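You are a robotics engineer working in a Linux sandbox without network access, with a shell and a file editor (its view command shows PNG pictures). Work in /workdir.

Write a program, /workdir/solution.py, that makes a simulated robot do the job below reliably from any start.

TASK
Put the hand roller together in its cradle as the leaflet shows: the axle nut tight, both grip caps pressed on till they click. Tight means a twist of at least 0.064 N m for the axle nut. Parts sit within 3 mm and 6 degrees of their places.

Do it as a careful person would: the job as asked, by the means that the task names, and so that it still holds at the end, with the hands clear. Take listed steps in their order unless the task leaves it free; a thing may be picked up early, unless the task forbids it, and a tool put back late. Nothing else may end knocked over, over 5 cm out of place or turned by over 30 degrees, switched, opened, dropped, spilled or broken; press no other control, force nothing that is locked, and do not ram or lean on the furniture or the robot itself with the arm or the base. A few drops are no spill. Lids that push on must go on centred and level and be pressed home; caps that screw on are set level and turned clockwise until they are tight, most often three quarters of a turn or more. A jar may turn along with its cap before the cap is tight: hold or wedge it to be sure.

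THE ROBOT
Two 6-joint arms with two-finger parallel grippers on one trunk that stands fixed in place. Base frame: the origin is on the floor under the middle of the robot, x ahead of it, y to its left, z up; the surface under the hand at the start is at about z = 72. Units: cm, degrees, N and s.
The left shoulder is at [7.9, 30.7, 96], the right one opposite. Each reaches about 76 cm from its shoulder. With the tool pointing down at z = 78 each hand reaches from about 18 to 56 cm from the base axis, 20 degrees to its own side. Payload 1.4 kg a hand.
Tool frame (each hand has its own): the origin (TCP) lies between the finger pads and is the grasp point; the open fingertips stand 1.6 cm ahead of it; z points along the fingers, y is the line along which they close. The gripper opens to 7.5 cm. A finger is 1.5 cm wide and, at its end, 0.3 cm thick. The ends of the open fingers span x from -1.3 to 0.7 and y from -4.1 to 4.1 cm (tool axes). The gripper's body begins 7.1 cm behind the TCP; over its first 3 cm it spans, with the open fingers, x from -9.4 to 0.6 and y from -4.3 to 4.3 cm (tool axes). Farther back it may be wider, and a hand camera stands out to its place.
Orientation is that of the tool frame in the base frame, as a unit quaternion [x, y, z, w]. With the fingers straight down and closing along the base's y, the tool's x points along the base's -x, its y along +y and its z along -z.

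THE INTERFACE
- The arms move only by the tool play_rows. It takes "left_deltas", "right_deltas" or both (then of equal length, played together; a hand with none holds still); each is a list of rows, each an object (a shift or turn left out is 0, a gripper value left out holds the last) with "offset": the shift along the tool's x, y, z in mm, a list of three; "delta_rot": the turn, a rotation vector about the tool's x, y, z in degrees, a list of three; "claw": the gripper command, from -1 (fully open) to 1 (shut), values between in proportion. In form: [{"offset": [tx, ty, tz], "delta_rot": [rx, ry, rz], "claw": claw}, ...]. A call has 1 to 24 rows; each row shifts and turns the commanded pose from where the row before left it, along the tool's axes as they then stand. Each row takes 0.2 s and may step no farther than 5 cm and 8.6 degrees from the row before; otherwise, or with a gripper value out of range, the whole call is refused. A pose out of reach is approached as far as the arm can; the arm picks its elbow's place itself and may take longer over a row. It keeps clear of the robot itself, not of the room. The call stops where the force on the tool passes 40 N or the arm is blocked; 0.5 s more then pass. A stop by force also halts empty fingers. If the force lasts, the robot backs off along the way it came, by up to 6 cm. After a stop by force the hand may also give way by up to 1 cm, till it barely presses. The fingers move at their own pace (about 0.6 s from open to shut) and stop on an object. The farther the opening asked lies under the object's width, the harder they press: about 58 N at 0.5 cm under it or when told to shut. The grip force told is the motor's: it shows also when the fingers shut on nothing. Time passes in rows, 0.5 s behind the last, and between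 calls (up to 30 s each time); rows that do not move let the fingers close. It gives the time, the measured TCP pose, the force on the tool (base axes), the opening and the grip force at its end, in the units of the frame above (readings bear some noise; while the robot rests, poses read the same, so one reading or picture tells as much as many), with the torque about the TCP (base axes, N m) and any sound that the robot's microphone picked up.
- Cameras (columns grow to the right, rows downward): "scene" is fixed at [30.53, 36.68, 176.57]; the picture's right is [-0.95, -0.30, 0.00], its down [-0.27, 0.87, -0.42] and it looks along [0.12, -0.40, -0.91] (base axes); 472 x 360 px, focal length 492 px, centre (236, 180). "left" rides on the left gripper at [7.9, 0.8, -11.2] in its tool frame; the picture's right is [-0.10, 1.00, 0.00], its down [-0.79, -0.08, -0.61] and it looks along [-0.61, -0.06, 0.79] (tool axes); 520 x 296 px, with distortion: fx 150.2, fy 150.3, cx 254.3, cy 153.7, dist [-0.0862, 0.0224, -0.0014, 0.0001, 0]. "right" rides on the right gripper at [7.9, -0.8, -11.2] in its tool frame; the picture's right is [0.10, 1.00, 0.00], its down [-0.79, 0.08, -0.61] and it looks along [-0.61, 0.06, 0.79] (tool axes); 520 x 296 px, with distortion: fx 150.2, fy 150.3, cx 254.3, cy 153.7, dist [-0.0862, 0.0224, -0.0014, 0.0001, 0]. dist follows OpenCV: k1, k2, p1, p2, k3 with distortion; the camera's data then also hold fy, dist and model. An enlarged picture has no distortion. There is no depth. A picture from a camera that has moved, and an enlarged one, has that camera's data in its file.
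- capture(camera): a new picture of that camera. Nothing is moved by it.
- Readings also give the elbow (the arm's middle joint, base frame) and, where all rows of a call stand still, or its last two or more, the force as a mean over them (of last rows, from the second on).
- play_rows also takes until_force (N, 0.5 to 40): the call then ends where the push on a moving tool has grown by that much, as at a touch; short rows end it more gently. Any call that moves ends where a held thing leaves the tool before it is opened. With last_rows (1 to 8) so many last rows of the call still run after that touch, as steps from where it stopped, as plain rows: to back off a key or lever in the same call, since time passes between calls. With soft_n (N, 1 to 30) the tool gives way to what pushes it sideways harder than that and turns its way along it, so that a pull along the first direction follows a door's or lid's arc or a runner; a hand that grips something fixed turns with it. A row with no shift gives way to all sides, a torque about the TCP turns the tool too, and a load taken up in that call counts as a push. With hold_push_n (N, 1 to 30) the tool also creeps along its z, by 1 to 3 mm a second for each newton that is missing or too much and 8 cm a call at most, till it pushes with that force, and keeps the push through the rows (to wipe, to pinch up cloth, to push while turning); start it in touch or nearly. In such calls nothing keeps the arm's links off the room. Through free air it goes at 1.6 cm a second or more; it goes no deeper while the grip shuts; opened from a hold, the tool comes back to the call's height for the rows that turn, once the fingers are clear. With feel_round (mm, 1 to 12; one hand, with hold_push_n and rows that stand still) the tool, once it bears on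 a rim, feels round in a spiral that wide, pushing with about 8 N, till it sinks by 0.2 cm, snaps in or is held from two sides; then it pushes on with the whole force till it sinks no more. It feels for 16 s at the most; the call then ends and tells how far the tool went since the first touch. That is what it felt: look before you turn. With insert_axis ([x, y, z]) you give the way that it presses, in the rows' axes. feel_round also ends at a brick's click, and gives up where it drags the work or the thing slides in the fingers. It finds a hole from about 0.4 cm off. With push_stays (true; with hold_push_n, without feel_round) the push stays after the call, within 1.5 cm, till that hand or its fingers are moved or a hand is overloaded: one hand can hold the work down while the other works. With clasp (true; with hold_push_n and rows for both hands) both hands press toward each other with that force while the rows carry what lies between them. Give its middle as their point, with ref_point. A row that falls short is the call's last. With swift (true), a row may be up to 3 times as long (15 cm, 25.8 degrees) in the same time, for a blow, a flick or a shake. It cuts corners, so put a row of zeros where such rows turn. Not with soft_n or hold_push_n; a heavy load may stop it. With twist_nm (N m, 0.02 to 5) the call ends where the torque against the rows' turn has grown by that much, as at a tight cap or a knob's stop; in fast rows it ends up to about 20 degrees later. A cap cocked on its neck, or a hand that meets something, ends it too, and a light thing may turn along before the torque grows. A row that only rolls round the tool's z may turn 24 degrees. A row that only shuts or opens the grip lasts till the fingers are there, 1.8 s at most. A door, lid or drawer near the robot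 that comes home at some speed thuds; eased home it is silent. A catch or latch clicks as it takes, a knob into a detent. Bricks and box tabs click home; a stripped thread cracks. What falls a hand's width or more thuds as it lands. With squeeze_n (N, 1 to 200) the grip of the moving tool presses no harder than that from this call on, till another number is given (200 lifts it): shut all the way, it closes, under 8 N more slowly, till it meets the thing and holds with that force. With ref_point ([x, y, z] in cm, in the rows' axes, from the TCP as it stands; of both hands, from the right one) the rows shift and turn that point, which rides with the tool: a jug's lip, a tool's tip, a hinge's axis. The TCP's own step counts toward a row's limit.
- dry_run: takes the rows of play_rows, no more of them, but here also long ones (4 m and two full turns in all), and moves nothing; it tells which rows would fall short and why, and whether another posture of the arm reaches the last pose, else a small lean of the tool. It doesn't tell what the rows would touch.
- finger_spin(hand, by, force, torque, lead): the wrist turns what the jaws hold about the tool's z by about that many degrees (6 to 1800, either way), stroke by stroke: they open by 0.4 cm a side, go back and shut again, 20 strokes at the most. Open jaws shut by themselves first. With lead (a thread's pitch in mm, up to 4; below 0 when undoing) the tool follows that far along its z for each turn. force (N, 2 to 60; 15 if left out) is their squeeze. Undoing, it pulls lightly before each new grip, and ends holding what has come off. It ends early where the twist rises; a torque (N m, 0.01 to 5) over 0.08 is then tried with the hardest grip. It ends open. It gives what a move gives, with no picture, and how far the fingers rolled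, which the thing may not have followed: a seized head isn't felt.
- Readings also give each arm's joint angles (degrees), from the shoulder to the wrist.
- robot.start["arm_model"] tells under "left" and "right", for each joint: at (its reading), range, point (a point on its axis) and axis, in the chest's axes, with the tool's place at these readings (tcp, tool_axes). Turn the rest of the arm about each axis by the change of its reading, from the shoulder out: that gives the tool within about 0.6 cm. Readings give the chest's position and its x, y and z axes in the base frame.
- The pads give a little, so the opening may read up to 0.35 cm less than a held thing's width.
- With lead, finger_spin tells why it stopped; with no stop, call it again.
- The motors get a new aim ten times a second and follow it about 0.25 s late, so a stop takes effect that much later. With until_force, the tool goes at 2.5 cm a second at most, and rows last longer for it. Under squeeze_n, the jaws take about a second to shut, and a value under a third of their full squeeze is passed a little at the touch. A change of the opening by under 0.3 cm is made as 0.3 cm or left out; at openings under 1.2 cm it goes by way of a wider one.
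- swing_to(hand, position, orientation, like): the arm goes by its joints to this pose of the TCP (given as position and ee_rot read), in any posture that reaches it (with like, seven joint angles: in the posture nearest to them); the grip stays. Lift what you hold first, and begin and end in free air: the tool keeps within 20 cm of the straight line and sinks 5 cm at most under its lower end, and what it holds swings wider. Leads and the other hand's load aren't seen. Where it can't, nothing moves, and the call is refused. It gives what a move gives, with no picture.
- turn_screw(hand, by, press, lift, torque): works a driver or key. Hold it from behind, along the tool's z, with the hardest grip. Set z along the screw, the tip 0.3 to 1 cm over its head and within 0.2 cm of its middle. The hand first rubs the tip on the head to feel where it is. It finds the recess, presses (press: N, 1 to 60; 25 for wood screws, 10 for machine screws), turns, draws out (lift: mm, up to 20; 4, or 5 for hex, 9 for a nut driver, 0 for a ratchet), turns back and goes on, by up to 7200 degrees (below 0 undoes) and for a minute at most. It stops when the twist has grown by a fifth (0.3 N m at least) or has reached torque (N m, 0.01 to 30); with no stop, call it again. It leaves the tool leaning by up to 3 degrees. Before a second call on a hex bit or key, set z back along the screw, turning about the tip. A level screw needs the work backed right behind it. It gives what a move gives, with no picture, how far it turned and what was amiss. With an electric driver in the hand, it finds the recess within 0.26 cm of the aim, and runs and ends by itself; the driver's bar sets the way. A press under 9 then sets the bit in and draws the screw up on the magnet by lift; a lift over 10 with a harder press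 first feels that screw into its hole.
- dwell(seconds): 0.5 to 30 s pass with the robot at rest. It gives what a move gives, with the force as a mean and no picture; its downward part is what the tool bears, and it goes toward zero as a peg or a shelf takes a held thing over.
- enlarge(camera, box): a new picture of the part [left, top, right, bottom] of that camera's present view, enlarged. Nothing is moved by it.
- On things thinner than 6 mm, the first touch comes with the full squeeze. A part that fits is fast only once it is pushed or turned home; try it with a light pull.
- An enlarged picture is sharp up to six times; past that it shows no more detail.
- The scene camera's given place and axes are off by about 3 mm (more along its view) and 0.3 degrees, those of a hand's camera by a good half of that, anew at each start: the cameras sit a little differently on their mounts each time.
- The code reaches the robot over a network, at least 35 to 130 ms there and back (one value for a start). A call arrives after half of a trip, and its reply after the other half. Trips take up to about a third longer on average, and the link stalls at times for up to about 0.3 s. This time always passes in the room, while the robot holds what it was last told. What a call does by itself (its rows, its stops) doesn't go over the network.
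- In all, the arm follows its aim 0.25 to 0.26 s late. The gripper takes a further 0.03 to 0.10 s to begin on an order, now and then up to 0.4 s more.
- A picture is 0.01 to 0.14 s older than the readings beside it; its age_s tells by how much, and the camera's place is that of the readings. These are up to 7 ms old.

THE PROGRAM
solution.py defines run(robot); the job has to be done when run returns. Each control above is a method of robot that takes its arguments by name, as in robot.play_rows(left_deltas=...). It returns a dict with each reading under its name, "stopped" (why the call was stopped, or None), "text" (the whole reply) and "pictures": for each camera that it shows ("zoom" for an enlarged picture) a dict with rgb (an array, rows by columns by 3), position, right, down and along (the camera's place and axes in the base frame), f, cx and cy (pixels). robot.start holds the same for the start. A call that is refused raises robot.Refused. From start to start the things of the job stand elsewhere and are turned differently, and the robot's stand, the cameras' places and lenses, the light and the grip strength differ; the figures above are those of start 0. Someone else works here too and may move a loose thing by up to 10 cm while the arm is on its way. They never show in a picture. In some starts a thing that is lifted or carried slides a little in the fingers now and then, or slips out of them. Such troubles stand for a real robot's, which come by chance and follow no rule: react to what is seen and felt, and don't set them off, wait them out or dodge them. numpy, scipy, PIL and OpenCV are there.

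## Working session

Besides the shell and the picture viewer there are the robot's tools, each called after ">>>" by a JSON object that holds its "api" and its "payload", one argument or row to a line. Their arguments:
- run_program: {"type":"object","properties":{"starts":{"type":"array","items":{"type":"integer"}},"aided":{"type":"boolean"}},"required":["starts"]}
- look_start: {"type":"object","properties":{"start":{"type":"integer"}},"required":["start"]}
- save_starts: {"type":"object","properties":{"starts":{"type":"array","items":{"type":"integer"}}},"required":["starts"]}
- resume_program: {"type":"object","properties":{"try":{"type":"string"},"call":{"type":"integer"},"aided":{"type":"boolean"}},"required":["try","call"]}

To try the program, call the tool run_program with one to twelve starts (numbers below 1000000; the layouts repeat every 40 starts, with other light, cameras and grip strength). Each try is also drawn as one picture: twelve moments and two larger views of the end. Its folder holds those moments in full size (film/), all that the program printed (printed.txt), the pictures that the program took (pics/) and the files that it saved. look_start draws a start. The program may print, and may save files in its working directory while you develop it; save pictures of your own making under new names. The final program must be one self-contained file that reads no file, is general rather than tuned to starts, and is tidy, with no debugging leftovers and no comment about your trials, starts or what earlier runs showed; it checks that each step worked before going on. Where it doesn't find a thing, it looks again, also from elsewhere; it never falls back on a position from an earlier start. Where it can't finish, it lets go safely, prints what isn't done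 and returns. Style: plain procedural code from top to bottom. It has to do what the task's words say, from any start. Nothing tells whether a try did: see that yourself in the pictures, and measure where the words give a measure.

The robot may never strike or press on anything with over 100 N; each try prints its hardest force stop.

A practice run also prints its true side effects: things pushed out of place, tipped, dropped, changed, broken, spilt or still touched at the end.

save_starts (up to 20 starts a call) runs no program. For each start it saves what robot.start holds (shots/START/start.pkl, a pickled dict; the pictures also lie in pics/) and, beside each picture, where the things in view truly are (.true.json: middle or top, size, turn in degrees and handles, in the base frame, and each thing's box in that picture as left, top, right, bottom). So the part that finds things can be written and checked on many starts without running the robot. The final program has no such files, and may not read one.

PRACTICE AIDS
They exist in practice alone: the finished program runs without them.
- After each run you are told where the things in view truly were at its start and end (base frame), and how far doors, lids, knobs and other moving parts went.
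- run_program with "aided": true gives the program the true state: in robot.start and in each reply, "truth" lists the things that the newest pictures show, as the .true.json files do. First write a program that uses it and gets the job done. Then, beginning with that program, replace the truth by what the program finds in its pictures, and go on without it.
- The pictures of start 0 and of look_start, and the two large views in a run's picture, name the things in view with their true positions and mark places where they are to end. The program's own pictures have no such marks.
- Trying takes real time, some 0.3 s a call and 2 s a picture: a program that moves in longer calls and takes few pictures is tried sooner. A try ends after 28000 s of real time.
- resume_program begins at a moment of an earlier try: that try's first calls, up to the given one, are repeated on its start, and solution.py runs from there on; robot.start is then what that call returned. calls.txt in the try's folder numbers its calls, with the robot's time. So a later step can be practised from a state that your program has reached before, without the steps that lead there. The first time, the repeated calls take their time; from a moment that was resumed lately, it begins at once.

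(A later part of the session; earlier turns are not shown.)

```bash
cd /workdir; wc -l src/*; cat src/b_arm.py
```

```text
   90 src/a_head.py
  193 src/b_arm.py
  209 src/c_grid.py
  269 src/d_shapes.py
  156 src/e_move.py
  199 src/f_plan.py
  155 src/g_look.py
  196 src/g_search.py
  331 src/h_hands.py
   68 src/i_nut.py
  178 src/k_job.py
 2044 total
# ---------------------------------------------------------------- arm kinematics

UPPER_ARM, FOREARM, WRIST_LINK, SHOULDER_OUT = 26.4, 25.225, 7.4, 2.0
WRIST_IN_TOOL = np.array([-4.4, 0.0, -16.633])
ELBOW_STRAIGHT = np.radians(13.77)
JOINT_LOW = np.radians([-140, -86, 14, -87, -86, -117])
JOINT_HIGH = np.radians([140, 116, 173, 87, 86, 117])
STIFFNESS = np.array([8000, 8000, 9000, 1500, 1000, 1000])


def arm_base(hand):
    return np.array([6.0, 30.0 if hand == "left" else -30.0, 96.0]) - world["origin"]


def joints_for(hand, T):
    """Joint angles for tool poses of any leading shape, and the reach left to spare."""
    R, z = T[..., :3, :3], T[..., :3, 2]
    wrist = T[..., :3, 3] + R @ WRIST_IN_TOOL - arm_base(hand)
    yaw = np.arctan2(wrist[..., 1], wrist[..., 0])
    out = np.stack([np.cos(yaw), np.sin(yaw), 0 * yaw], -1)
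    side = np.arcsin(np.clip(np.sum(z * np.cross(UP, out), -1), -1, 1))
    dip = np.arctan2(np.sum(z * out, -1), z[..., 2]) % (2 * np.pi)
    u = np.sum(wrist * out, -1) - SHOULDER_OUT - WRIST_LINK * np.sin(dip)
    v = wrist[..., 2] - WRIST_LINK * np.cos(dip)
    span = np.hypot(u, v)
    bend = np.arccos(np.clip((span ** 2 - UPPER_ARM ** 2 - FOREARM ** 2) / (2 * UPPER_ARM * FOREARM), -1, 1))
    shoulder = np.arctan2(u, v) - np.arctan2(FOREARM * np.sin(bend), UPPER_ARM + FOREARM * np.cos(bend))
    elbow = bend + ELBOW_STRAIGHT
    x0 = out * np.cos(dip)[..., None] - UP * np.sin(dip)[..., None]
    roll = np.arctan2(np.sum(R[..., 0] * np.cross(z, x0), -1), np.sum(R[..., 0] * x0, -1))
    return np.stack([yaw, shoulder, elbow, dip - shoulder - elbow, side, roll], -1), UPPER_ARM + FOREARM - span


def chain(hand, q):
    """Tool pose for joint angles, with a point on each joint's axis and that axis."""
    out = np.array([np.cos(q[0]), np.sin(q[0]), 0.0])
    across = np.cross(UP, out)
    dip = q[1] + q[2] + q[3]
    points = [arm_base(hand), arm_base(hand) + SHOULDER_OUT * out]
    for length, angle in ((UPPER_ARM, q[1]), (FOREARM, q[1] + q[2] - ELBOW_STRAIGHT), (WRIST_LINK, dip)):
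        points.append(points[-1] + length * (np.sin(angle) * out + np.cos(angle) * UP))
    x0 = out * np.cos(dip) - UP * np.sin(dip)
    z = np.cos(q[4]) * (np.sin(dip) * out + np.cos(dip) * UP) + np.sin(q[4]) * across
    x = np.cos(q[5]) * x0 + np.sin(q[5]) * np.cross(z, x0)
    R = np.c_[x, np.cross(z, x), z]
    axes = np.array([UP, across, across, across, -x0, z])
    return pose(points[-1] - R @ WRIST_IN_TOOL, R), np.array(points + points[-1:]), axes


def room_left(hand, T, offsets=0.0):
    """How far inside the arm's limits readings lie, roughly in cm; below zero is out of reach."""
    q, spare = joints_for(hand, T)
    return np.minimum(spare, 15 * np.minimum(q - offsets - JOINT_LOW, JOINT_HIGH - q + offsets).min(-1))


# ---------------------------------------------------------------- how the arm differs from its readings
# The model's terms: joint offsets, sag of four joints, play of the first joint,
# a shift of the base, and a rest that fades as the arm moves on.

MODEL_MEAN = np.r_[np.zeros(6), np.radians([0.35, 0.1, 0.8, 2.8]), np.radians(-0.12), np.zeros(9)]
MODEL_SPREAD = np.r_[np.radians([1, 1.5, 1.5, 1.5, 1.5, 4]), np.radians([0.4, 0.5, 0.7, 0.7]), np.radians(0.04),
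                     0.5, 0.5, 0.15, 0.06, 0.08, 0.06, np.radians([0.2, 0.15, 0.12])]
JOINTS, BASE, REST = slice(0, 6), slice(11, 14), slice(14, 20)


def model_terms(hand, read):
    T, points, axes = chain(hand, joints_for(hand, read)[0])
    J = np.r_[np.cross(axes, T[:3, 3] - points).T, axes.T]
    weight_at = points[4] + 8 * T[:3, 2]
    load = np.sum(axes * np.cross(weight_at - points, -UP), 1) / 30
    return np.c_[J, J[:, 1:5] * load[1:5], J[:, 0] * arms[hand]["play"], np.eye(6, 3), np.eye(6)]


def true_of(hand, read):
    return twisted(read, model_terms(hand, read) @ arms[hand]["model"])


def read_of(hand, true):
    read = true
    for _ in range(4):
        read = twisted(read, twist_between(true_of(hand, read), true, read[:3, 3]))
    return read


def room_at(hand, true):
    """The room that the arm has at true poses."""
    model, true = arms[hand]["model"], np.array(true)
    true[..., :3, 3] -= model[BASE]
    return room_left(hand, true, model[JOINTS])


def tool(hand):
    """Where the tool truly is."""
    return true_of(hand, arms[hand]["read"])


def update_model(hand, A, residual, noise):
    arm = arms[hand]
    gain = arm["cov"] @ A.T @ np.linalg.inv(A @ arm["cov"] @ A.T + noise)
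    arm["model"] = arm["model"] + gain @ residual
    cov = arm["cov"] - gain @ A @ arm["cov"]
    arm["cov"] = (cov + cov.T) / 2


def fade_rest(hand, moved):
    arm = arms[hand]
    keep = np.ones(len(MODEL_MEAN))
    keep[REST] = np.exp(-moved / 12)
    arm["model"] = arm["model"] * keep
    arm["cov"] = arm["cov"] * np.outer(keep, keep) + np.diag((1 - keep ** 2) * MODEL_SPREAD ** 2)


# ---------------------------------------------------------------- moving

def read_pose(reply, hand):
    x, y, z, w = unit(reply[hand + "_ee_rot"])
    R = rot(unit([x, y, z]) * 2 * np.arctan2(np.linalg.norm([x, y, z]), w))
    return pose(np.array(reply[hand + "_position"]) - world["origin"], R)


def take_in(reply):
    dbg_reply(reply)
    world["clicks"] += any(line.startswith("heard") and ("snap" in line or "click" in line) for line in reply["text"].splitlines())
    for hand in HANDS:
        if hand + "_position" in reply:
            arm, read = arms[hand], read_pose(reply, hand)
            step = twist_between(arm["read"], read)
            swing = joints_for(hand, read)[0][0] - joints_for(hand, arm["read"])[0][0]
            arm["play"] = np.clip(arm["play"] + swing / np.radians(0.12), -1, 1)
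            fade_rest(hand, np.linalg.norm(step[:3]) + 15 * np.linalg.norm(step[3:]))
            arm.update(read=read, width=reply[hand + "_grip_width"], force=np.array(reply[hand + "_contact_force"]))
    return reply


def camera_pose(picture):
    u, _, vt = np.linalg.svd(np.c_[picture["right"], picture["down"], picture["along"]])
    return pose(np.array(picture["position"]) - world["origin"], u @ vt)


def wake(robot):
    world.update(robot=robot, origin=np.array([0.0, 0.0, MAT_HEIGHT]), dice=np.random.default_rng(0), clicks=0,
                 fitted=[], failures=[])
    for hand in HANDS:
        read, picture = read_pose(robot.start, hand), robot.start["pictures"][hand]
        arms[hand] = dict(read=read, play=0.0, model=MODEL_MEAN.copy(), cov=np.diag(MODEL_SPREAD ** 2),
                          mount=inverse(read) @ camera_pose(picture), size=np.array(picture["rgb"].shape[1::-1]),
                          lens=(picture["f"], np.array([picture["cx"], picture["cy"]])), held=None, parked=True,
                          calibrated=False, lost=False, watcher=None)
    take_in(robot.start)


def play(hand, path, claw=None, start=None, **options):
    """Runs through poses as the arm reads them, one row each, from a start or from its present reading."""
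    last = arms[hand]["read"] if start is None else start
    for first in range(0, len(path), 24):
        rows = []
        for T in path[first:first + 24]:
            step, last = inverse(last) @ T, T
            rows.append({"offset": (10 * step[:3, 3]).tolist(), "delta_rot": np.degrees(rotvec(step)).tolist()})
        if claw is not None:
            rows[0]["claw"] = float(claw)
        reply = take_in(world["robot"].play_rows(**{hand + "_deltas": rows}, **options))
        if reply["stopped"]:
            arms[hand]["lost"] |= "left the tool" in reply["stopped"]
            break
    return reply


def line(A, B, step=2.0, degrees=6.0):
    twist = twist_between(A, B)
    n = int(np.ceil(max(np.linalg.norm(twist[:3]) / step, np.degrees(np.linalg.norm(twist[3:])) / degrees, 1)))
    return [twisted(A, twist * k / n) for k in range(1, n + 1)]


def sweep(hand, A, B):
    """The way from A to B by the joints, in steps that one row may take."""
    qa, qb = joints_for(hand, A)[0], joints_for(hand, B)[0]
    fine = [chain(hand, qa + (qb - qa) * s)[0] for s in np.linspace(0, 1, 9)]
    pace = max(max(np.linalg.norm(t[:3]) / 2.5, np.degrees(np.linalg.norm(t[3:])) / 7)
               for t in map(twist_between, fine, fine[1:]))
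    n = int(np.ceil(max(8 * pace, 1)))
    return [chain(hand, qa + (qb - qa) * k / n)[0] for k in range(1, n + 1)]


def straining(hand, read, point, force):
    """The aim at which the soft joints, held at a reading, push with a force at a point of the tool."""
    q = joints_for(hand, read)[0]
    _, points, axes = chain(hand, q)
    return chain(hand, q + np.cross(axes, carry(read, point) - points) @ force / STIFFNESS)[0]


def within_limits(hand, q):
    return chain(hand, np.clip(q, JOINT_LOW + 0.05, JOINT_HIGH - 0.03))[0]
```

```bash
cd /workdir; cat src/a_head.py; cat src/e_move.py
```

```text
"""Puts the hand roller together in its cradle.

All places are in the mat's frame: origin in the middle of the mat's top, axes
along those of the robot's base, lengths in cm.  Poses are 4 x 4 matrices.
The hand cameras find their own pose from the grid printed on the mat, and
each such fix refines a model of how the arms differ from their readings.
"""
import cv2
import numpy as np
from scipy.ndimage import gaussian_filter1d
from scipy.spatial import ConvexHull

HANDS = ("left", "right")
UP = np.array([0.0, 0.0, 1.0])
MAT_HALF = np.array([16.5, 39.0])
MAT_HEIGHT = 72.6
TABLE = -0.6

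world = {}
arms = {}
things = {}


class Trouble(Exception):
    """A step that did not work."""


# ---------------------------------------------------------------- poses

def unit(v):
    v = np.asarray(v, float)
    return v / np.maximum(np.linalg.norm(v, axis=-1, keepdims=True), 1e-12)


def rot(vector):
    return cv2.Rodrigues(np.asarray(vector, float))[0]


def rotvec(R):
    return cv2.Rodrigues(np.array(R[:3, :3], float))[0].ravel()


def pose(p=(0, 0, 0), R=np.eye(3)):
    T = np.eye(4)
    T[:3, :3], T[:3, 3] = R, p
    return T


def inverse(T):
    return np.linalg.inv(T)


def carry(T, points):
    return np.asarray(points, float) @ T[:3, :3].T + T[:3, 3]


def shifted(T, offset):
    return pose(T[:3, 3] + offset, T[:3, :3])


def twisted(T, twist, pivot=None):
    """T turned about the pivot (its origin if none) by twist[3:], then shifted by twist[:3]."""
    pivot = T[:3, 3] if pivot is None else pivot
    R = rot(twist[3:])
    return pose(pivot + R @ (T[:3, 3] - pivot) + twist[:3], R @ T[:3, :3])


def twist_between(A, B, pivot=None):
    pivot = A[:3, 3] if pivot is None else pivot
    D = B @ inverse(A)
    return np.r_[carry(D, pivot) - pivot, rotvec(D)]


def turn(axis, degrees):
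    return rot(np.eye(3)["xyz".index(axis)] * np.radians(degrees))


def facing(azimuth, pitch=0.0, lean=0.0):
    """Tool axes: fingers down, swung towards the azimuth by pitch and sideways by lean."""
    return turn("z", azimuth) @ turn("x", lean) @ turn("y", 180 - pitch)


def angle_between(a, b):
    return np.degrees(np.arccos(np.clip(unit(a) @ unit(b), -1, 1)))


def heading(v):
    return np.degrees(np.arctan2(v[1], v[0]))


# ---------------------------------------------------------------- keeping clear of things

BODY_MIDDLE, BODY_HALF = np.array([0.0, 0.0, 82.2]), np.array([16.9, 43.7, 4.6])
LEAFLET = np.array([-1.0, 0.0, 0.35, 18.5])
ABOVE_LOOSE_THINGS = 8.5


def obstacles(*but):
    return np.concatenate([carry(t["T"], SHAPES[t["kind"]]["skin"]) for name, t in things.items() if name not in but])


def above_ground(points):
    return np.minimum(points[:, 2] - TABLE, np.maximum(points[:, 2], (np.abs(points[:, :2]) - MAT_HALF).max(1))).min()


def free_space(points):
    """How far a set of points stays from the table, the mat, the robot's body and the leaflet."""
    body = (np.abs(points + world["origin"] - BODY_MIDDLE) - BODY_HALF).max(-1)
    return min(above_ground(points), body.min(), (points @ LEAFLET[:3]).min() + LEAFLET[3])


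def gap_to(solids, T, points, middle, half):
    local = carry(inverse(T), points)
    local = local[(np.abs(local - middle) < half + 3).all(1)]
    return distance_to(solids, local).min() if len(local) else 3.0


def part_gap(kind, T, points):
    shape = SHAPES[kind]
    return gap_to(shape["solids"], T, points, shape["middle"], np.ptp(shape["corners"], axis=0) / 2)


def hand_gap(T, width, points):
    return min(free_space(carry(T, hand_points(width))),
               gap_to(hand_solids(width), T, points, [0, 0, -9.5], np.array([10, 6, 11.5])))


def body_points(hand):
    """The hand and its load, in the tool's frame."""
    arm = arms[hand]
    load = [carry(arm["hold"], SHAPES[things[arm["held"]]["kind"]]["corners"])] if arm["held"] else []
    return np.concatenate([hand_points(arm["width"])] + load)


def clearance(hand, T, points):
    arm = arms[hand]
    gap = min(hand_gap(T, arm["width"], points), free_space(carry(T, body_points(hand))))
    return min(gap, part_gap(things[arm["held"]]["kind"], T @ arm["hold"], points)) if arm["held"] else gap


# ---------------------------------------------------------------- ways through free air

def raised(hand, T, height):
    """The nearest pose in reach at which hand and load are above a height."""
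    rise = max(height - carry(T, body_points(hand))[:, 2].min(), 0)
    return within_limits(hand, joints_for(hand, shifted(T, rise * UP))[0])


def detours(hand, start, goal):
    if np.linalg.norm((goal - start)[:2, 3]) < 9:
        yield []
    for height in ABOVE_LOOSE_THINGS + np.array([0.5, 2.5, 4.5, 7, 10, 14]):
        ends = [raised(hand, T, height) for T in (start, goal)]
        yield ends
        yield [ends[0], raised(hand, within_limits(hand, np.mean([joints_for(hand, T)[0] for T in ends], 0)), height + 2), ends[1]]
    yield []
    for _ in range(150):
        ends = [shifted(T, world["dice"].uniform([-4, -5, 0], [8, 5, 14])) for T in (start, goal)]
        yield [within_limits(hand, joints_for(hand, T)[0] + world["dice"].normal(0, 0.1, 6)) for T in ends]


def route(hand, goal):
    """A way to a pose that keeps clear of everything known, as readings."""
    points, start, goal = obstacles(arms[hand]["held"]), arms[hand]["read"], read_of(hand, goal)
    ends = [(T, clearance(hand, true_of(hand, T), points) - 0.25) for T in (start, goal)]

    def is_clear(T):
        margin = min([1.5] + [gap + 0.15 * np.linalg.norm((T - end)[:3, 3]) for end, gap in ends])
        return clearance(hand, true_of(hand, T), points) > margin

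    for via in detours(hand, start, goal):
        stops, path = [start, *via, goal], []
        for A, B in zip(stops, stops[1:]):
            leg = sweep(hand, A, B)
            if not all(map(is_clear, leg)):
                break
            path += leg + leg[-1:]
        else:
            return path
    raise Trouble("no free way for the %s hand" % hand)


def travel(hand, goal):
    for other in HANDS:
        if other != hand:
            park(other)
    arms[hand]["parked"] = False
    follow(hand, route(hand, goal))


def follow(hand, path):
    reply = play(hand, path)
    if reply["stopped"] or np.linalg.norm((arms[hand]["read"] - path[-1])[:3, 3]) > 3:
        raise Trouble("the %s hand did not get there (%s)" % (hand, reply["stopped"]))


def park(hand):
    if not arms[hand]["parked"]:
        side = 1 if hand == "left" else -1
        follow(hand, route(hand, pose(np.array([29, 41 * side, 97]) - world["origin"], facing(15 * side))))
        arms[hand]["parked"] = True


# ---------------------------------------------------------------- short, exact moves

def glide(hand, goal, step=0.8, **options):
    """Straight to a pose."""
    return play(hand, line(arms[hand]["read"], read_of(hand, goal), step, 4), **options)


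def misses(hand, goal, points):
    """How far points of the tool lie from their places, sideways and in height."""
    miss = carry(goal, points) - carry(tool(hand), points)
    return np.linalg.norm(miss[:, :2], axis=1).max(), np.abs(miss[:, 2]).max()


def nudge(hand, goal, points, gain=0.6, down=0.0):
    """Takes back most of what the soft joints left of the way to a pose, and sinks a little."""
    now = tool(hand)
    pivot = carry(now, points).mean(0)
    return glide(hand, shifted(twisted(now, gain * twist_between(now, goal, pivot), pivot), -down * UP))


def settle(hand, goal, points=np.zeros((1, 3)), sideways=0.06, height=0.1, tries=14):
    for _ in range(tries):
        if np.all(np.array(misses(hand, goal, points)) < (sideways, height)):
            return True
        nudge(hand, goal, points)
    return False


def rise(hand, by):
    goal = shifted(tool(hand), by * UP)
    goal = true_of(hand, within_limits(hand, joints_for(hand, read_of(hand, goal))[0])) if room_left(hand, read_of(hand, goal)) < 0 else goal
    for _ in range(3):
        glide(hand, goal)
        if goal[2, 3] - tool(hand)[2, 3] < 0.5:
            break


def open_to(hand, width):
    play(hand, [arms[hand]["read"]] * 3, claw=1 - 2 * min(width, 7.5) / 7.5, squeeze_n=200)


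def shut(hand, squeeze):
    play(hand, [arms[hand]["read"]] * 6, claw=1, squeeze_n=squeeze)
```

```bash
cd /workdir; cat src/h_hands.py src/i_nut.py
```

```text
# ---------------------------------------------------------------- picking up and putting on

SQUEEZE = dict(bush=30, core=20, sleeve=2, nut=15, cap=12, grip=40, arm=55)


def moved_with(name, T, plan):
    """Takes a part's new pose, and moves the planned grasp along."""
    plan["start"] = T @ inverse(things[name]["T"]) @ plan["start"]
    things[name]["T"] = T


def way_out(T):
    """The direction in which open fingers leave a part: straight up, unless one of them is under it."""
    return -T[:3, 2] if abs(T[2, 1]) > 0.4 else UP


def pick_up(name, plan):
    hand, kind, way = plan["hand"], things[name]["kind"], way_out(plan["start"] @ plan["grasp"])
    world["grasp"] = plan["key"]
    travel(hand, shifted(plan["start"] @ plan["grasp"], 3 * way))
    open_to(hand, plan["width"] + FINGER_ROOM)
    look(hand, 1.6, middle_of(name))
    view = close_up(hand, corners_of(name))
    T, share, _ = refit(name, [view], (0.2, 0.2, 0.02), (0.5, 0.5, 2), 0.3)
    dbg('hover', name, share, twist_between(things[name]["T"], T) * 10)
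    dbg_keep(view, 'hover', name, T)
    if share < 0.5:
        raise Trouble("the %s is not where it was" % name)
    moved_with(name, T, plan)
    goal = plan["start"] @ plan["grasp"]
    for height, sideways in ((1.6, 0.15), (0.5, 0.1), (0, 0.1)):
        glide(hand, shifted(goal, height * way))
        settle(hand, shifted(goal, height * way), np.array([[0, 0, 1.2]]), sideways, 0.08 + 0.2 * height)
    dbg('at grasp', twist_between(goal, tool(hand)) * 10, arms[hand]["force"])
    shut(hand, SQUEEZE[kind])
    dbg('shut', arms[hand]["width"], world["reply"][hand + "_grip_force"], arms[hand]["force"])
    look(hand, 1.6, middle_of(name))
    things[name]["T"], arms[hand]["held"] = plan["start"], name
    view = close_up(hand, corners_of(name))
    T, share, _ = refit(name, [view], (0.15, 0.15, 0.04), (0.5, 0.5, 2), 0.25)
    dbg('in fingers', share, twist_between(things[name]["T"], T) * 10, (inverse(tool(hand)) @ T)[:3, 3])
    dbg_keep(view, 'shut', name, T)
    arms[hand].update(hold=inverse(tool(hand)) @ T, held_width=arms[hand]["width"], lost=False)
    lift_clear(hand)
    check_hold(hand)


def lift_clear(hand):
    """Raises the held part off the mat, or off the axle or the pins."""
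    arm = arms[hand]
    kind, T = things[arm["held"]]["kind"], tool(hand) @ arm["hold"]
    frame = obstacles(*[name for name in things if name != "frame"])
    rise(hand, max([3] + [z + 1.5 for z in range(11) if part_gap(kind, shifted(T, z * UP), frame) < 0]))


def still_held(hand):
    arm = arms[hand]
    return arm["held"] and not arm["lost"] and arm["width"] > arm["held_width"] - 0.6


def check_hold(hand, views=()):
    """Looks whether the part is still in the fingers, and follows it if it has slid."""
    arm = arms[hand]
    name = arm["held"]
    if not still_held(hand):
        raise Trouble("the %s has slipped out of the fingers" % name)
    now, was, fits = tool(hand), tool(hand) @ arm["hold"], []
    things[name]["T"] = was
    shifts, turns = (0.2, (1, 3, 1)) if views else ((0.2, 0.01, 0.2), (0.1, 3, 0.1)) if arm["watcher"] else ((0.1, 0.03, 0.1), (0.5, 3, 0.5))
    views = views or [close_up(arm["watcher"] or hand, corners_of(name))]
    if arm["watcher"]:
        things["hand"]["T"] = now
    for slide, swing in [(0, 0), (0.2, 0), (0.4, 0), (0.1, 6), (0.1, -6), (0.3, 12), (0.3, -12)]:
        things[name]["T"] = twisted(was, np.r_[-slide * UP, np.radians(swing) * now[:3, 1]], carry(now, [0, 0, 1]))
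        fits.append(refit(name, views, shifts, turns, 0.25, now[:3, :3]))
        if fits[-1][1] > 0.72:
            break
    T, share, _ = max(fits, key=lambda fit: fit[1] + 0.12 * (fit is fits[0]))
    change = twist_between(was, T, carry(was, SHAPES[things[name]["kind"]]["middle"]))
    dbg('hold', len(fits), share, change[:3] @ now[:3, :3] * 10, np.degrees(change[3:] @ now[:3, :3]), arm["width"])
    for view in views: dbg_keep(view, 'hold', name, T)
    if share < 0.4:
        raise Trouble("the %s has shifted too far in the fingers" % name)
    if np.linalg.norm(change[:3]) > 0.03 or np.linalg.norm(change[3:]) > 0.015:
        arm["hold"] = inverse(now) @ T
    things[name]["T"] = now @ arm["hold"]


def lower(hand, goal, points, to, step):
    """Sinks along the vertical through a pose to a height over it, unless it catches; gives the offsets on the way."""
    lag, track = -0.5, [(carry(tool(hand), points) - carry(goal, points)).mean(0)]
    while len(track) < 60 and track[-1][2] > to + 0.06:
        height = track[-1][2]
        down = np.clip(height - to, 0.15, step if lag < 0.25 else 0.2)
        nudge(hand, shifted(goal, height * UP), points, 0.35, down)
        track.append((carry(tool(hand), points) - carry(goal, points)).mean(0))
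        sunk = height - track[-1][2]
        lag = max(0.0 if sunk > 0.08 else -0.5, min(lag + down - sunk, 0.3 if sunk > 0.08 else 9))
        dbg('   low %.2f lag %.2f' % (height - sunk, lag), (carry(tool(hand), points) - carry(goal, points))[:, :2].ravel() * 10, arms[hand]["force"], arms[hand]["width"])
        if lag > 0.7 or arms[hand]["force"][2] > 6 and sunk < 0.15:
            break
    return np.array(track)


def line_up(hand, goal, points, within):
    """Brings points of the tool over their places, checking by the grid; tells whether they came near."""
    for _ in range(3):
        settle(hand, goal, points, within, 0.15)
        if not arms[hand]["watcher"]:
            look(hand, 1.6)
            dbg_keep(world['last_look'], 'line', arms[hand]["held"])
        if misses(hand, goal, points)[0] < within + 0.02:
            break
    dbg('lined up', misses(hand, goal, points))
    return misses(hand, goal, points)[0] < within + 0.15


def next_try(caught, window, sight):
    """The offset at which a part most likely goes on, after those at which it has caught; sight is least sure in depth."""
    offsets = np.mgrid[-20:21, -20:21].transpose(1, 2, 0) * 0.02
    belief = (1 + (np.sum(offsets ** 2, -1) - 0.6 * (offsets @ sight) ** 2) / 0.12 ** 2) ** -2.5
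    for offset in caught:
        belief *= 1 - 0.75 * np.exp(-(np.linalg.norm(offsets - offset, axis=-1) / window) ** 4)
    return offsets.reshape(-1, 2)[cv2.GaussianBlur(belief, (0, 0), np.hypot(window / 2, 0.02) / 0.02).argmax()]


def feed(hand, seat, holes, gate):
    """Takes the held part through a gate: lines up over it, and backs off to try beside it where it catches."""
    arm, places, caught, drifts, astray = arms[hand], carry(seat, holes), [], [np.zeros(2)], 0
    entry, passed, window = gate
    while len(caught) < 14 and astray < 3:
        swing = (0, 0, 0.012, -0.012)[len(caught) % 4] * (len(holes) > 1)
        aim = next_try(caught, window, unit((places.mean(0) - (tool(hand) @ arm["mount"])[:3, 3])[:2])) - np.mean(drifts, 0)
        goal = twisted(seat, np.r_[aim, 0, 0, 0, swing], places.mean(0)) @ inverse(arm["hold"])
        points = carry(arm["hold"], holes)
        track = lower(hand, goal, points, entry + 0.5, 0.6)
        if track[-1, 2] < entry + 0.56:
            astray += not line_up(hand, shifted(goal, (entry + 0.3) * UP), points, max(window / 2, 0.05))
            track = lower(hand, goal, points, passed, 0.2)
        check_hold(hand)
        if (carry(tool(hand) @ arm["hold"], holes) - places)[:, 2].max() < passed + 0.2:
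            return
        drifts.append(track[np.argmax(track[:, 2] < max(entry + 0.03, track[-1, 2] + 0.1)), :2].clip(-0.15, 0.15))
        caught.append(aim + drifts[-1])
        dbg('caught at', caught[-1], aim, track[-1], (carry(tool(hand) @ arm["hold"], holes) - places).ravel())
        glide(hand, shifted(tool(hand), 1.1 * UP))
        if arm["watcher"]:
            check_hold(hand)
    raise Trouble("the %s does not go on" % arm["held"])


def slide_home(hand, seat, ledge):
    """Opens the fingers a little, and rattles the part between them for as long as it hangs on the axle's ledge."""
    arm = arms[hand]
    name = arm["held"]
    things[name]["T"] = tool(hand) @ arm["hold"]
    open_to(hand, arm["held_width"] + 0.55)
    here = arm["read"]
    ways = np.array([here[:3, 1], unit(np.cross(here[:3, 1], UP))])
    for count in range(14):
        if (things[name]["T"] - seat)[2, 3] < ledge - 0.4:
            return True
        view = close_up(hand, corners_of(name))
        T, share, _ = refit(name, [view], 0.15, 3, 0.3)
        dbg('hangs?', share, show(T), (T - seat)[2, 3])
        dbg_keep(view, 'hangs', name, T)
        if share < 0.55:
            return True
        things[name]["T"] = T
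        angles = np.radians(45) * np.arange(1, 21) * (-1) ** count
        play(hand, [shifted(here, [0.55 * np.sin(a), 0.35 * (count % 3 > 0) * np.cos(a)] @ ways) for a in angles] + [here] * 2)
    return False


def post_watcher(hand):
    """A level hand's camera sees its load only edge on: the other one takes it from two sides, and stays over it."""
    arm, other = arms[hand], HANDS[hand == "left"]
    name, arm["watcher"] = arm["held"], other
    things[name]["T"], things["hand"] = tool(hand) @ arm["hold"], dict(kind="hand", T=tool(hand))
    middle, views = middle_of(name), []
    options = [(worth, (T @ arms[other]["mount"])[:3, 3] - middle, T) for distance in (22, 26, 31)
               for worth, _, T in viewpoints(other, middle, distance, corners_of(name)[::5])]
    if not options:
        raise Trouble("no place to watch from")
    arms[other]["parked"] = False
    for T in best_of([(a[0] + 1.5 * b[0] + 0.2 * min(angle_between(a[1], b[1]), 35), a[2], b[2]) for a in options for b in options])[1:]:
        follow(other, route(other, T))
        look(other, 1.6, middle * [1, 1, 0])
        views.append(close_up(other, corners_of(name)))
    dbg('watch', [unit(v["T"][:3, 3] - middle) for v in views])
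    return views


def recall_watcher(hand):
    other, arms[hand]["watcher"] = arms[hand]["watcher"], None
    if other:
        try:
            park(other)
        finally:
            del things["hand"]


def put_on(hand, seat, holes, gates, stop):
    arm = arms[hand]
    travel(hand, shifted(seat @ inverse(arm["hold"]), (gates[0][0] + 1.6) * UP))
    look(hand, 1.6)
    check_hold(hand, post_watcher(hand) if abs(tool(hand)[2, 1]) > 0.8 else ())
    for gate in gates:
        feed(hand, seat, holes, gate)
    lower(hand, seat @ inverse(arm["hold"]), carry(arm["hold"], holes), stop, 0.5)
    recall_watcher(hand)


def let_go(hand, lift):
    arm = arms[hand]
    open_to(hand, arm["held_width"] + 1.1)
    arm["held"] = None
    if way_out(tool(hand)) is not UP:
        glide(hand, shifted(tool(hand), 3.2 * way_out(tool(hand))))
    rise(hand, lift)


# ---------------------------------------------------------------- putting down

def come_to_rest(kind, T):
    """The pose into which a part settles when it is let go on the mat."""
    options = [(angle_between(stance[2, :3], turned[2, :3]), turned, stance) for stance in STANCES[kind] for turned in T @ GRASPS[kind]["turns"]]
    angle, T, stance = min(options, key=lambda option: option[0])
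    corners = carry(T, SHAPES[kind]["corners"])
    foot = corners[corners[:, 2] < corners[:, 2].min() + 0.05].mean(0)
    T = twisted(T, np.r_[0, 0, 0, unit(np.cross(T[:3, :3] @ stance[2, :3], UP)) * np.radians(angle)], foot)
    return shifted(T, -carry(T, SHAPES[kind]["corners"])[:, 2].min() * UP)


def put_down(hand, end):
    arm = arms[hand]
    thing = things[arm["held"]]
    travel(hand, shifted(end @ inverse(arm["hold"]), 2.5 * UP))
    look(hand, 1.6)
    lower(hand, end @ inverse(arm["hold"]), carry(arm["hold"], [SHAPES[thing["kind"]]["middle"]]), -0.1, 0.5)
    thing["T"] = come_to_rest(thing["kind"], tool(hand) @ arm["hold"])
    let_go(hand, 3)


def set_aside(hand):
    """Puts the held part down on a free spot, if possible standing as it now hangs."""
    arm = arms[hand]
    name, kind = arm["held"], things[arm["held"]]["kind"]
    places = depots(name, STANCES[kind], [0])[:, 0]
    tilts = np.repeat([tilt_between(kind, tool(hand) @ arm["hold"], T) for T in places[:, 0]], places.shape[1])
    poses = places.reshape(-1, 4, 4) @ inverse(arm["hold"])
    lowest = (poses[:, 2, :3] @ hand_points(arm["held_width"] + 1.1).T).min(1) + poses[:, 2, 3]
    poses[:, 2, 3] += np.maximum(0.2 - lowest, 0)
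    worths = worth_of(np.minimum(room_at(hand, poses), room_at(hand, pose(3 * UP) @ poses))) + 3 * np.minimum(lowest, 0) - tilts / 15
    T, worth = best_usable(hand, poses, worths, arm["held_width"] + 1.1, 3.0, obstacles(name))
    if worth == -np.inf:
        raise Trouble("there is no room to put the %s down" % name)
    put_down(hand, T @ arm["hold"])


def free_hands():
    """After a mishap, leaves both hands empty and up in the air; a part that was lost is forgotten."""
    take_in(world["robot"].dwell(seconds=1))
    for hand in HANDS:
        recall_watcher(hand)
    for hand, arm in arms.items():
        if still_held(hand):
            lift_clear(hand)
            set_aside(hand)
        elif not arm["parked"]:
            open_to(hand, arm["width"] + 1.2)
            things.pop(arm["held"], None)
            arm["held"] = None
            if tool(hand)[2, 3] < AXLE_TOP + 3:
                rise(hand, AXLE_TOP + 3 - tool(hand)[2, 3])


# ---------------------------------------------------------------- pressing

STEADY_PUSH = 8


def press_pose(name, place, width):
    """A hand, its pose and the point of its fingertips for pressing on a place."""
    points = obstacles(name)
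    for pitch in np.arange(0, 61, 7.5):
        tip, options = np.array([0.5 if pitch else -0.05, 0, 1.6]), []
        poses = np.array([pose(place + 0.3 * UP - facing(a, pitch) @ tip, facing(a, pitch)) for a in range(-180, 180, 10)])
        for hand in HANDS:
            room = np.minimum(room_at(hand, poses), room_at(hand, pose(3 * UP) @ poses))
            worths = worth_of(room - 0.7) - arms[hand]["parked"]
            options.append((hand, *best_usable(hand, poses, worths, width, 2.5, points)))
        hand, T, worth = max(options, key=lambda option: option[2])
        if worth > -np.inf:
            return hand, shifted(T, -0.3 * UP), tip
    raise Trouble("the %s cannot be pressed" % name)


def bear_down(hand, tip, most, clicks):
    """Pushes straight down, lightly and then in ever harder thrusts, until something has clicked or a force is reached."""
    rest, steady = arms[hand]["read"], np.zeros(3)
    out, trim = unit((rest[:3, 3] - arm_base(hand)) * [1, 1, 0]), np.zeros(3)

    def ramp(first, last, rows):
        return [straining(hand, rest, tip, force) for force in np.linspace(first, last, rows + 1)[1:]]

    for force in np.arange(4, most + 0.1, 4):
        before, peak, steady = steady, trim - force * UP, trim - min(force, STEADY_PUSH) * UP
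        path = ramp(before, peak, 6 if force <= STEADY_PUSH else 11) + ramp(peak, peak, 3) + ramp(peak, steady, 8 * (force > STEADY_PUSH))
        reply = play(hand, path, start=straining(hand, rest, tip, before))
        dbg('   push', force, arms[hand]["force"], twist_between(rest, arms[hand]["read"], carry(rest, tip)) * [10, 10, 10, 57, 57, 57])
        if reply["stopped"]:
            return
        if world["clicks"] > clicks or np.linalg.norm((carry(arms[hand]["read"], tip) - carry(rest, tip))[:2]) > 0.9:
            break
        trim += 0.35 * (force <= STEADY_PUSH) * (arms[hand]["force"] @ out) * out
    play(hand, ramp(steady, np.zeros(3), 6), start=path[-1])


def press(name, place, width, most):
    hand, goal, tip = press_pose(name, place, width)
    clicks = world["clicks"]
    dbg('PRESS', name, hand, goal[:3, 2], most)
    travel(hand, shifted(goal, 2.5 * UP))
    look(hand, 1.6, place)
    open_to(hand, width)
    lower(hand, goal, tip[None], 0.7, 0.6)
    line_up(hand, shifted(goal, 0.5 * UP), tip[None], 0.08)
    lower(hand, goal, tip[None], -1.0, 0.2)
    bear_down(hand, tip, most, clicks)
    rise(hand, 2.5)
# ---------------------------------------------------------------- turning the nut

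NUT_OPENING, NUT_LEAD = 3.2, 0.1
NUT_SQUEEZE, NUT_TWIST = 25, 0.075


def nut_grasp(azimuth, pitch):
    """The tool's pose, from the middle of the nut's seat, with its fingertips just clear of the side arm."""
    R = facing(azimuth, pitch)
    pad, lowest = [-0.3 - pitch / 300, 0, 1.1 - pitch / 150], [0.55, 0, 1.6]
    return pose(0.12 * UP - R @ pad * [1, 1, 0] - R @ lowest * UP, R)


def nut_strokes(place):
    """The hand, the pitch and the run of azimuths, clockwise, that give the longest stroke."""
    azimuths, points, options = np.arange(170, -171, -5), obstacles("nut", "frame", "arm", "upper bush", "sleeve", "core"), []
    for hand in HANDS:
        for pitch in np.arange(0, 61, 7.5):
            poses = np.array([shifted(nut_grasp(a, pitch), place) for a in azimuths])
            good = np.minimum(room_at(hand, poses), room_at(hand, pose(2 * UP) @ poses)) > 1
            good[good] = [hand_gap(T, NUT_OPENING, points) > 0.4 for T in poses[good]]
            for run in np.split(np.arange(len(good)), np.nonzero(np.diff(good))[0] + 1):
                if good[run[0]] and len(run) > 4:
                    spare = max(len(run) - 29, 0) // 2
                    run = run[spare:spare + 29]
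                    options.append((np.log(len(run)) - pitch / 45 + spare / 100, hand, pitch, azimuths[run].tolist()))
    if not options:
        raise Trouble("the nut cannot be reached")
    return max(options)[1:]


def turn_once(hand, poses, nut):
    """Grips the nut and turns it along these poses; gives the angle, and whether it resisted with a tight nut's twist."""
    arm, points = arms[hand], carry(inverse(poses[0]), [nut])
    glide(hand, poses[0])
    look(hand, 1.6)
    settle(hand, poses[0], points, 0.15, 0.1)
    shut(hand, NUT_SQUEEZE)
    gripped = arm["width"] > 1.7
    dbg('   nut grip', misses(hand, poses[0], points), arm["width"], world["reply"][hand + "_torque"])
    reply = play(hand, [read_of(hand, shifted(T, -0.15 * UP)) for T in poses[:len(poses) if gripped else 1]], twist_nm=NUT_TWIST)
    reached = min(range(len(poses)), key=lambda k: angle_between(poses[k][:3, 1], tool(hand)[:3, 1]))
    resisted = gripped and "torque" in (reply["stopped"] or "")
    dbg('   nut turn', 5 * reached, reply["stopped"], arm["width"], world["reply"][hand + "_torque"], arm["force"], carry(tool(hand), points)[0] - nut)
    open_to(hand, NUT_OPENING)
    play(hand, line(arm["read"], read_of(hand, shifted(poses[reached], 0.5 * UP)), 0.8, 4)
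         + [read_of(hand, shifted(T, 0.5 * UP)) for T in poses[reached::-1]])
    return 5 * reached, resisted


def run_nut_down(height):
    """Turns the nut down from that height over its seat, at last in short strokes; tells whether it resisted twice."""
    place = carry(things["frame"]["T"], STEPS["nut"]["seat"][:3, 3])
    hand, pitch, azimuths = nut_strokes(place)
    dbg('NUT', hand, pitch, azimuths[0], azimuths[-1], height)
    poses = [shifted(nut_grasp(azimuth, pitch), place) for azimuth in azimuths]
    travel(hand, shifted(poses[0], 2.5 * UP))
    open_to(hand, NUT_OPENING)
    look(hand, 1.6)
    glide(hand, shifted(poses[0], 0.8 * UP))
    to_go, resisted = height / NUT_LEAD, [False]
    while to_go > -1.2 and sum(resisted[-3:]) < 2:
        steps = len(poses) if to_go > 0.5 and not resisted[-1] else 9
        angle, firm = turn_once(hand, poses[:steps], place + 0.5 * UP)
        to_go -= max(angle, 30) / 360
        resisted.append(firm and to_go < 1.5)
    rise(hand, 2.5)
    return sum(resisted[-3:]) == 2
```

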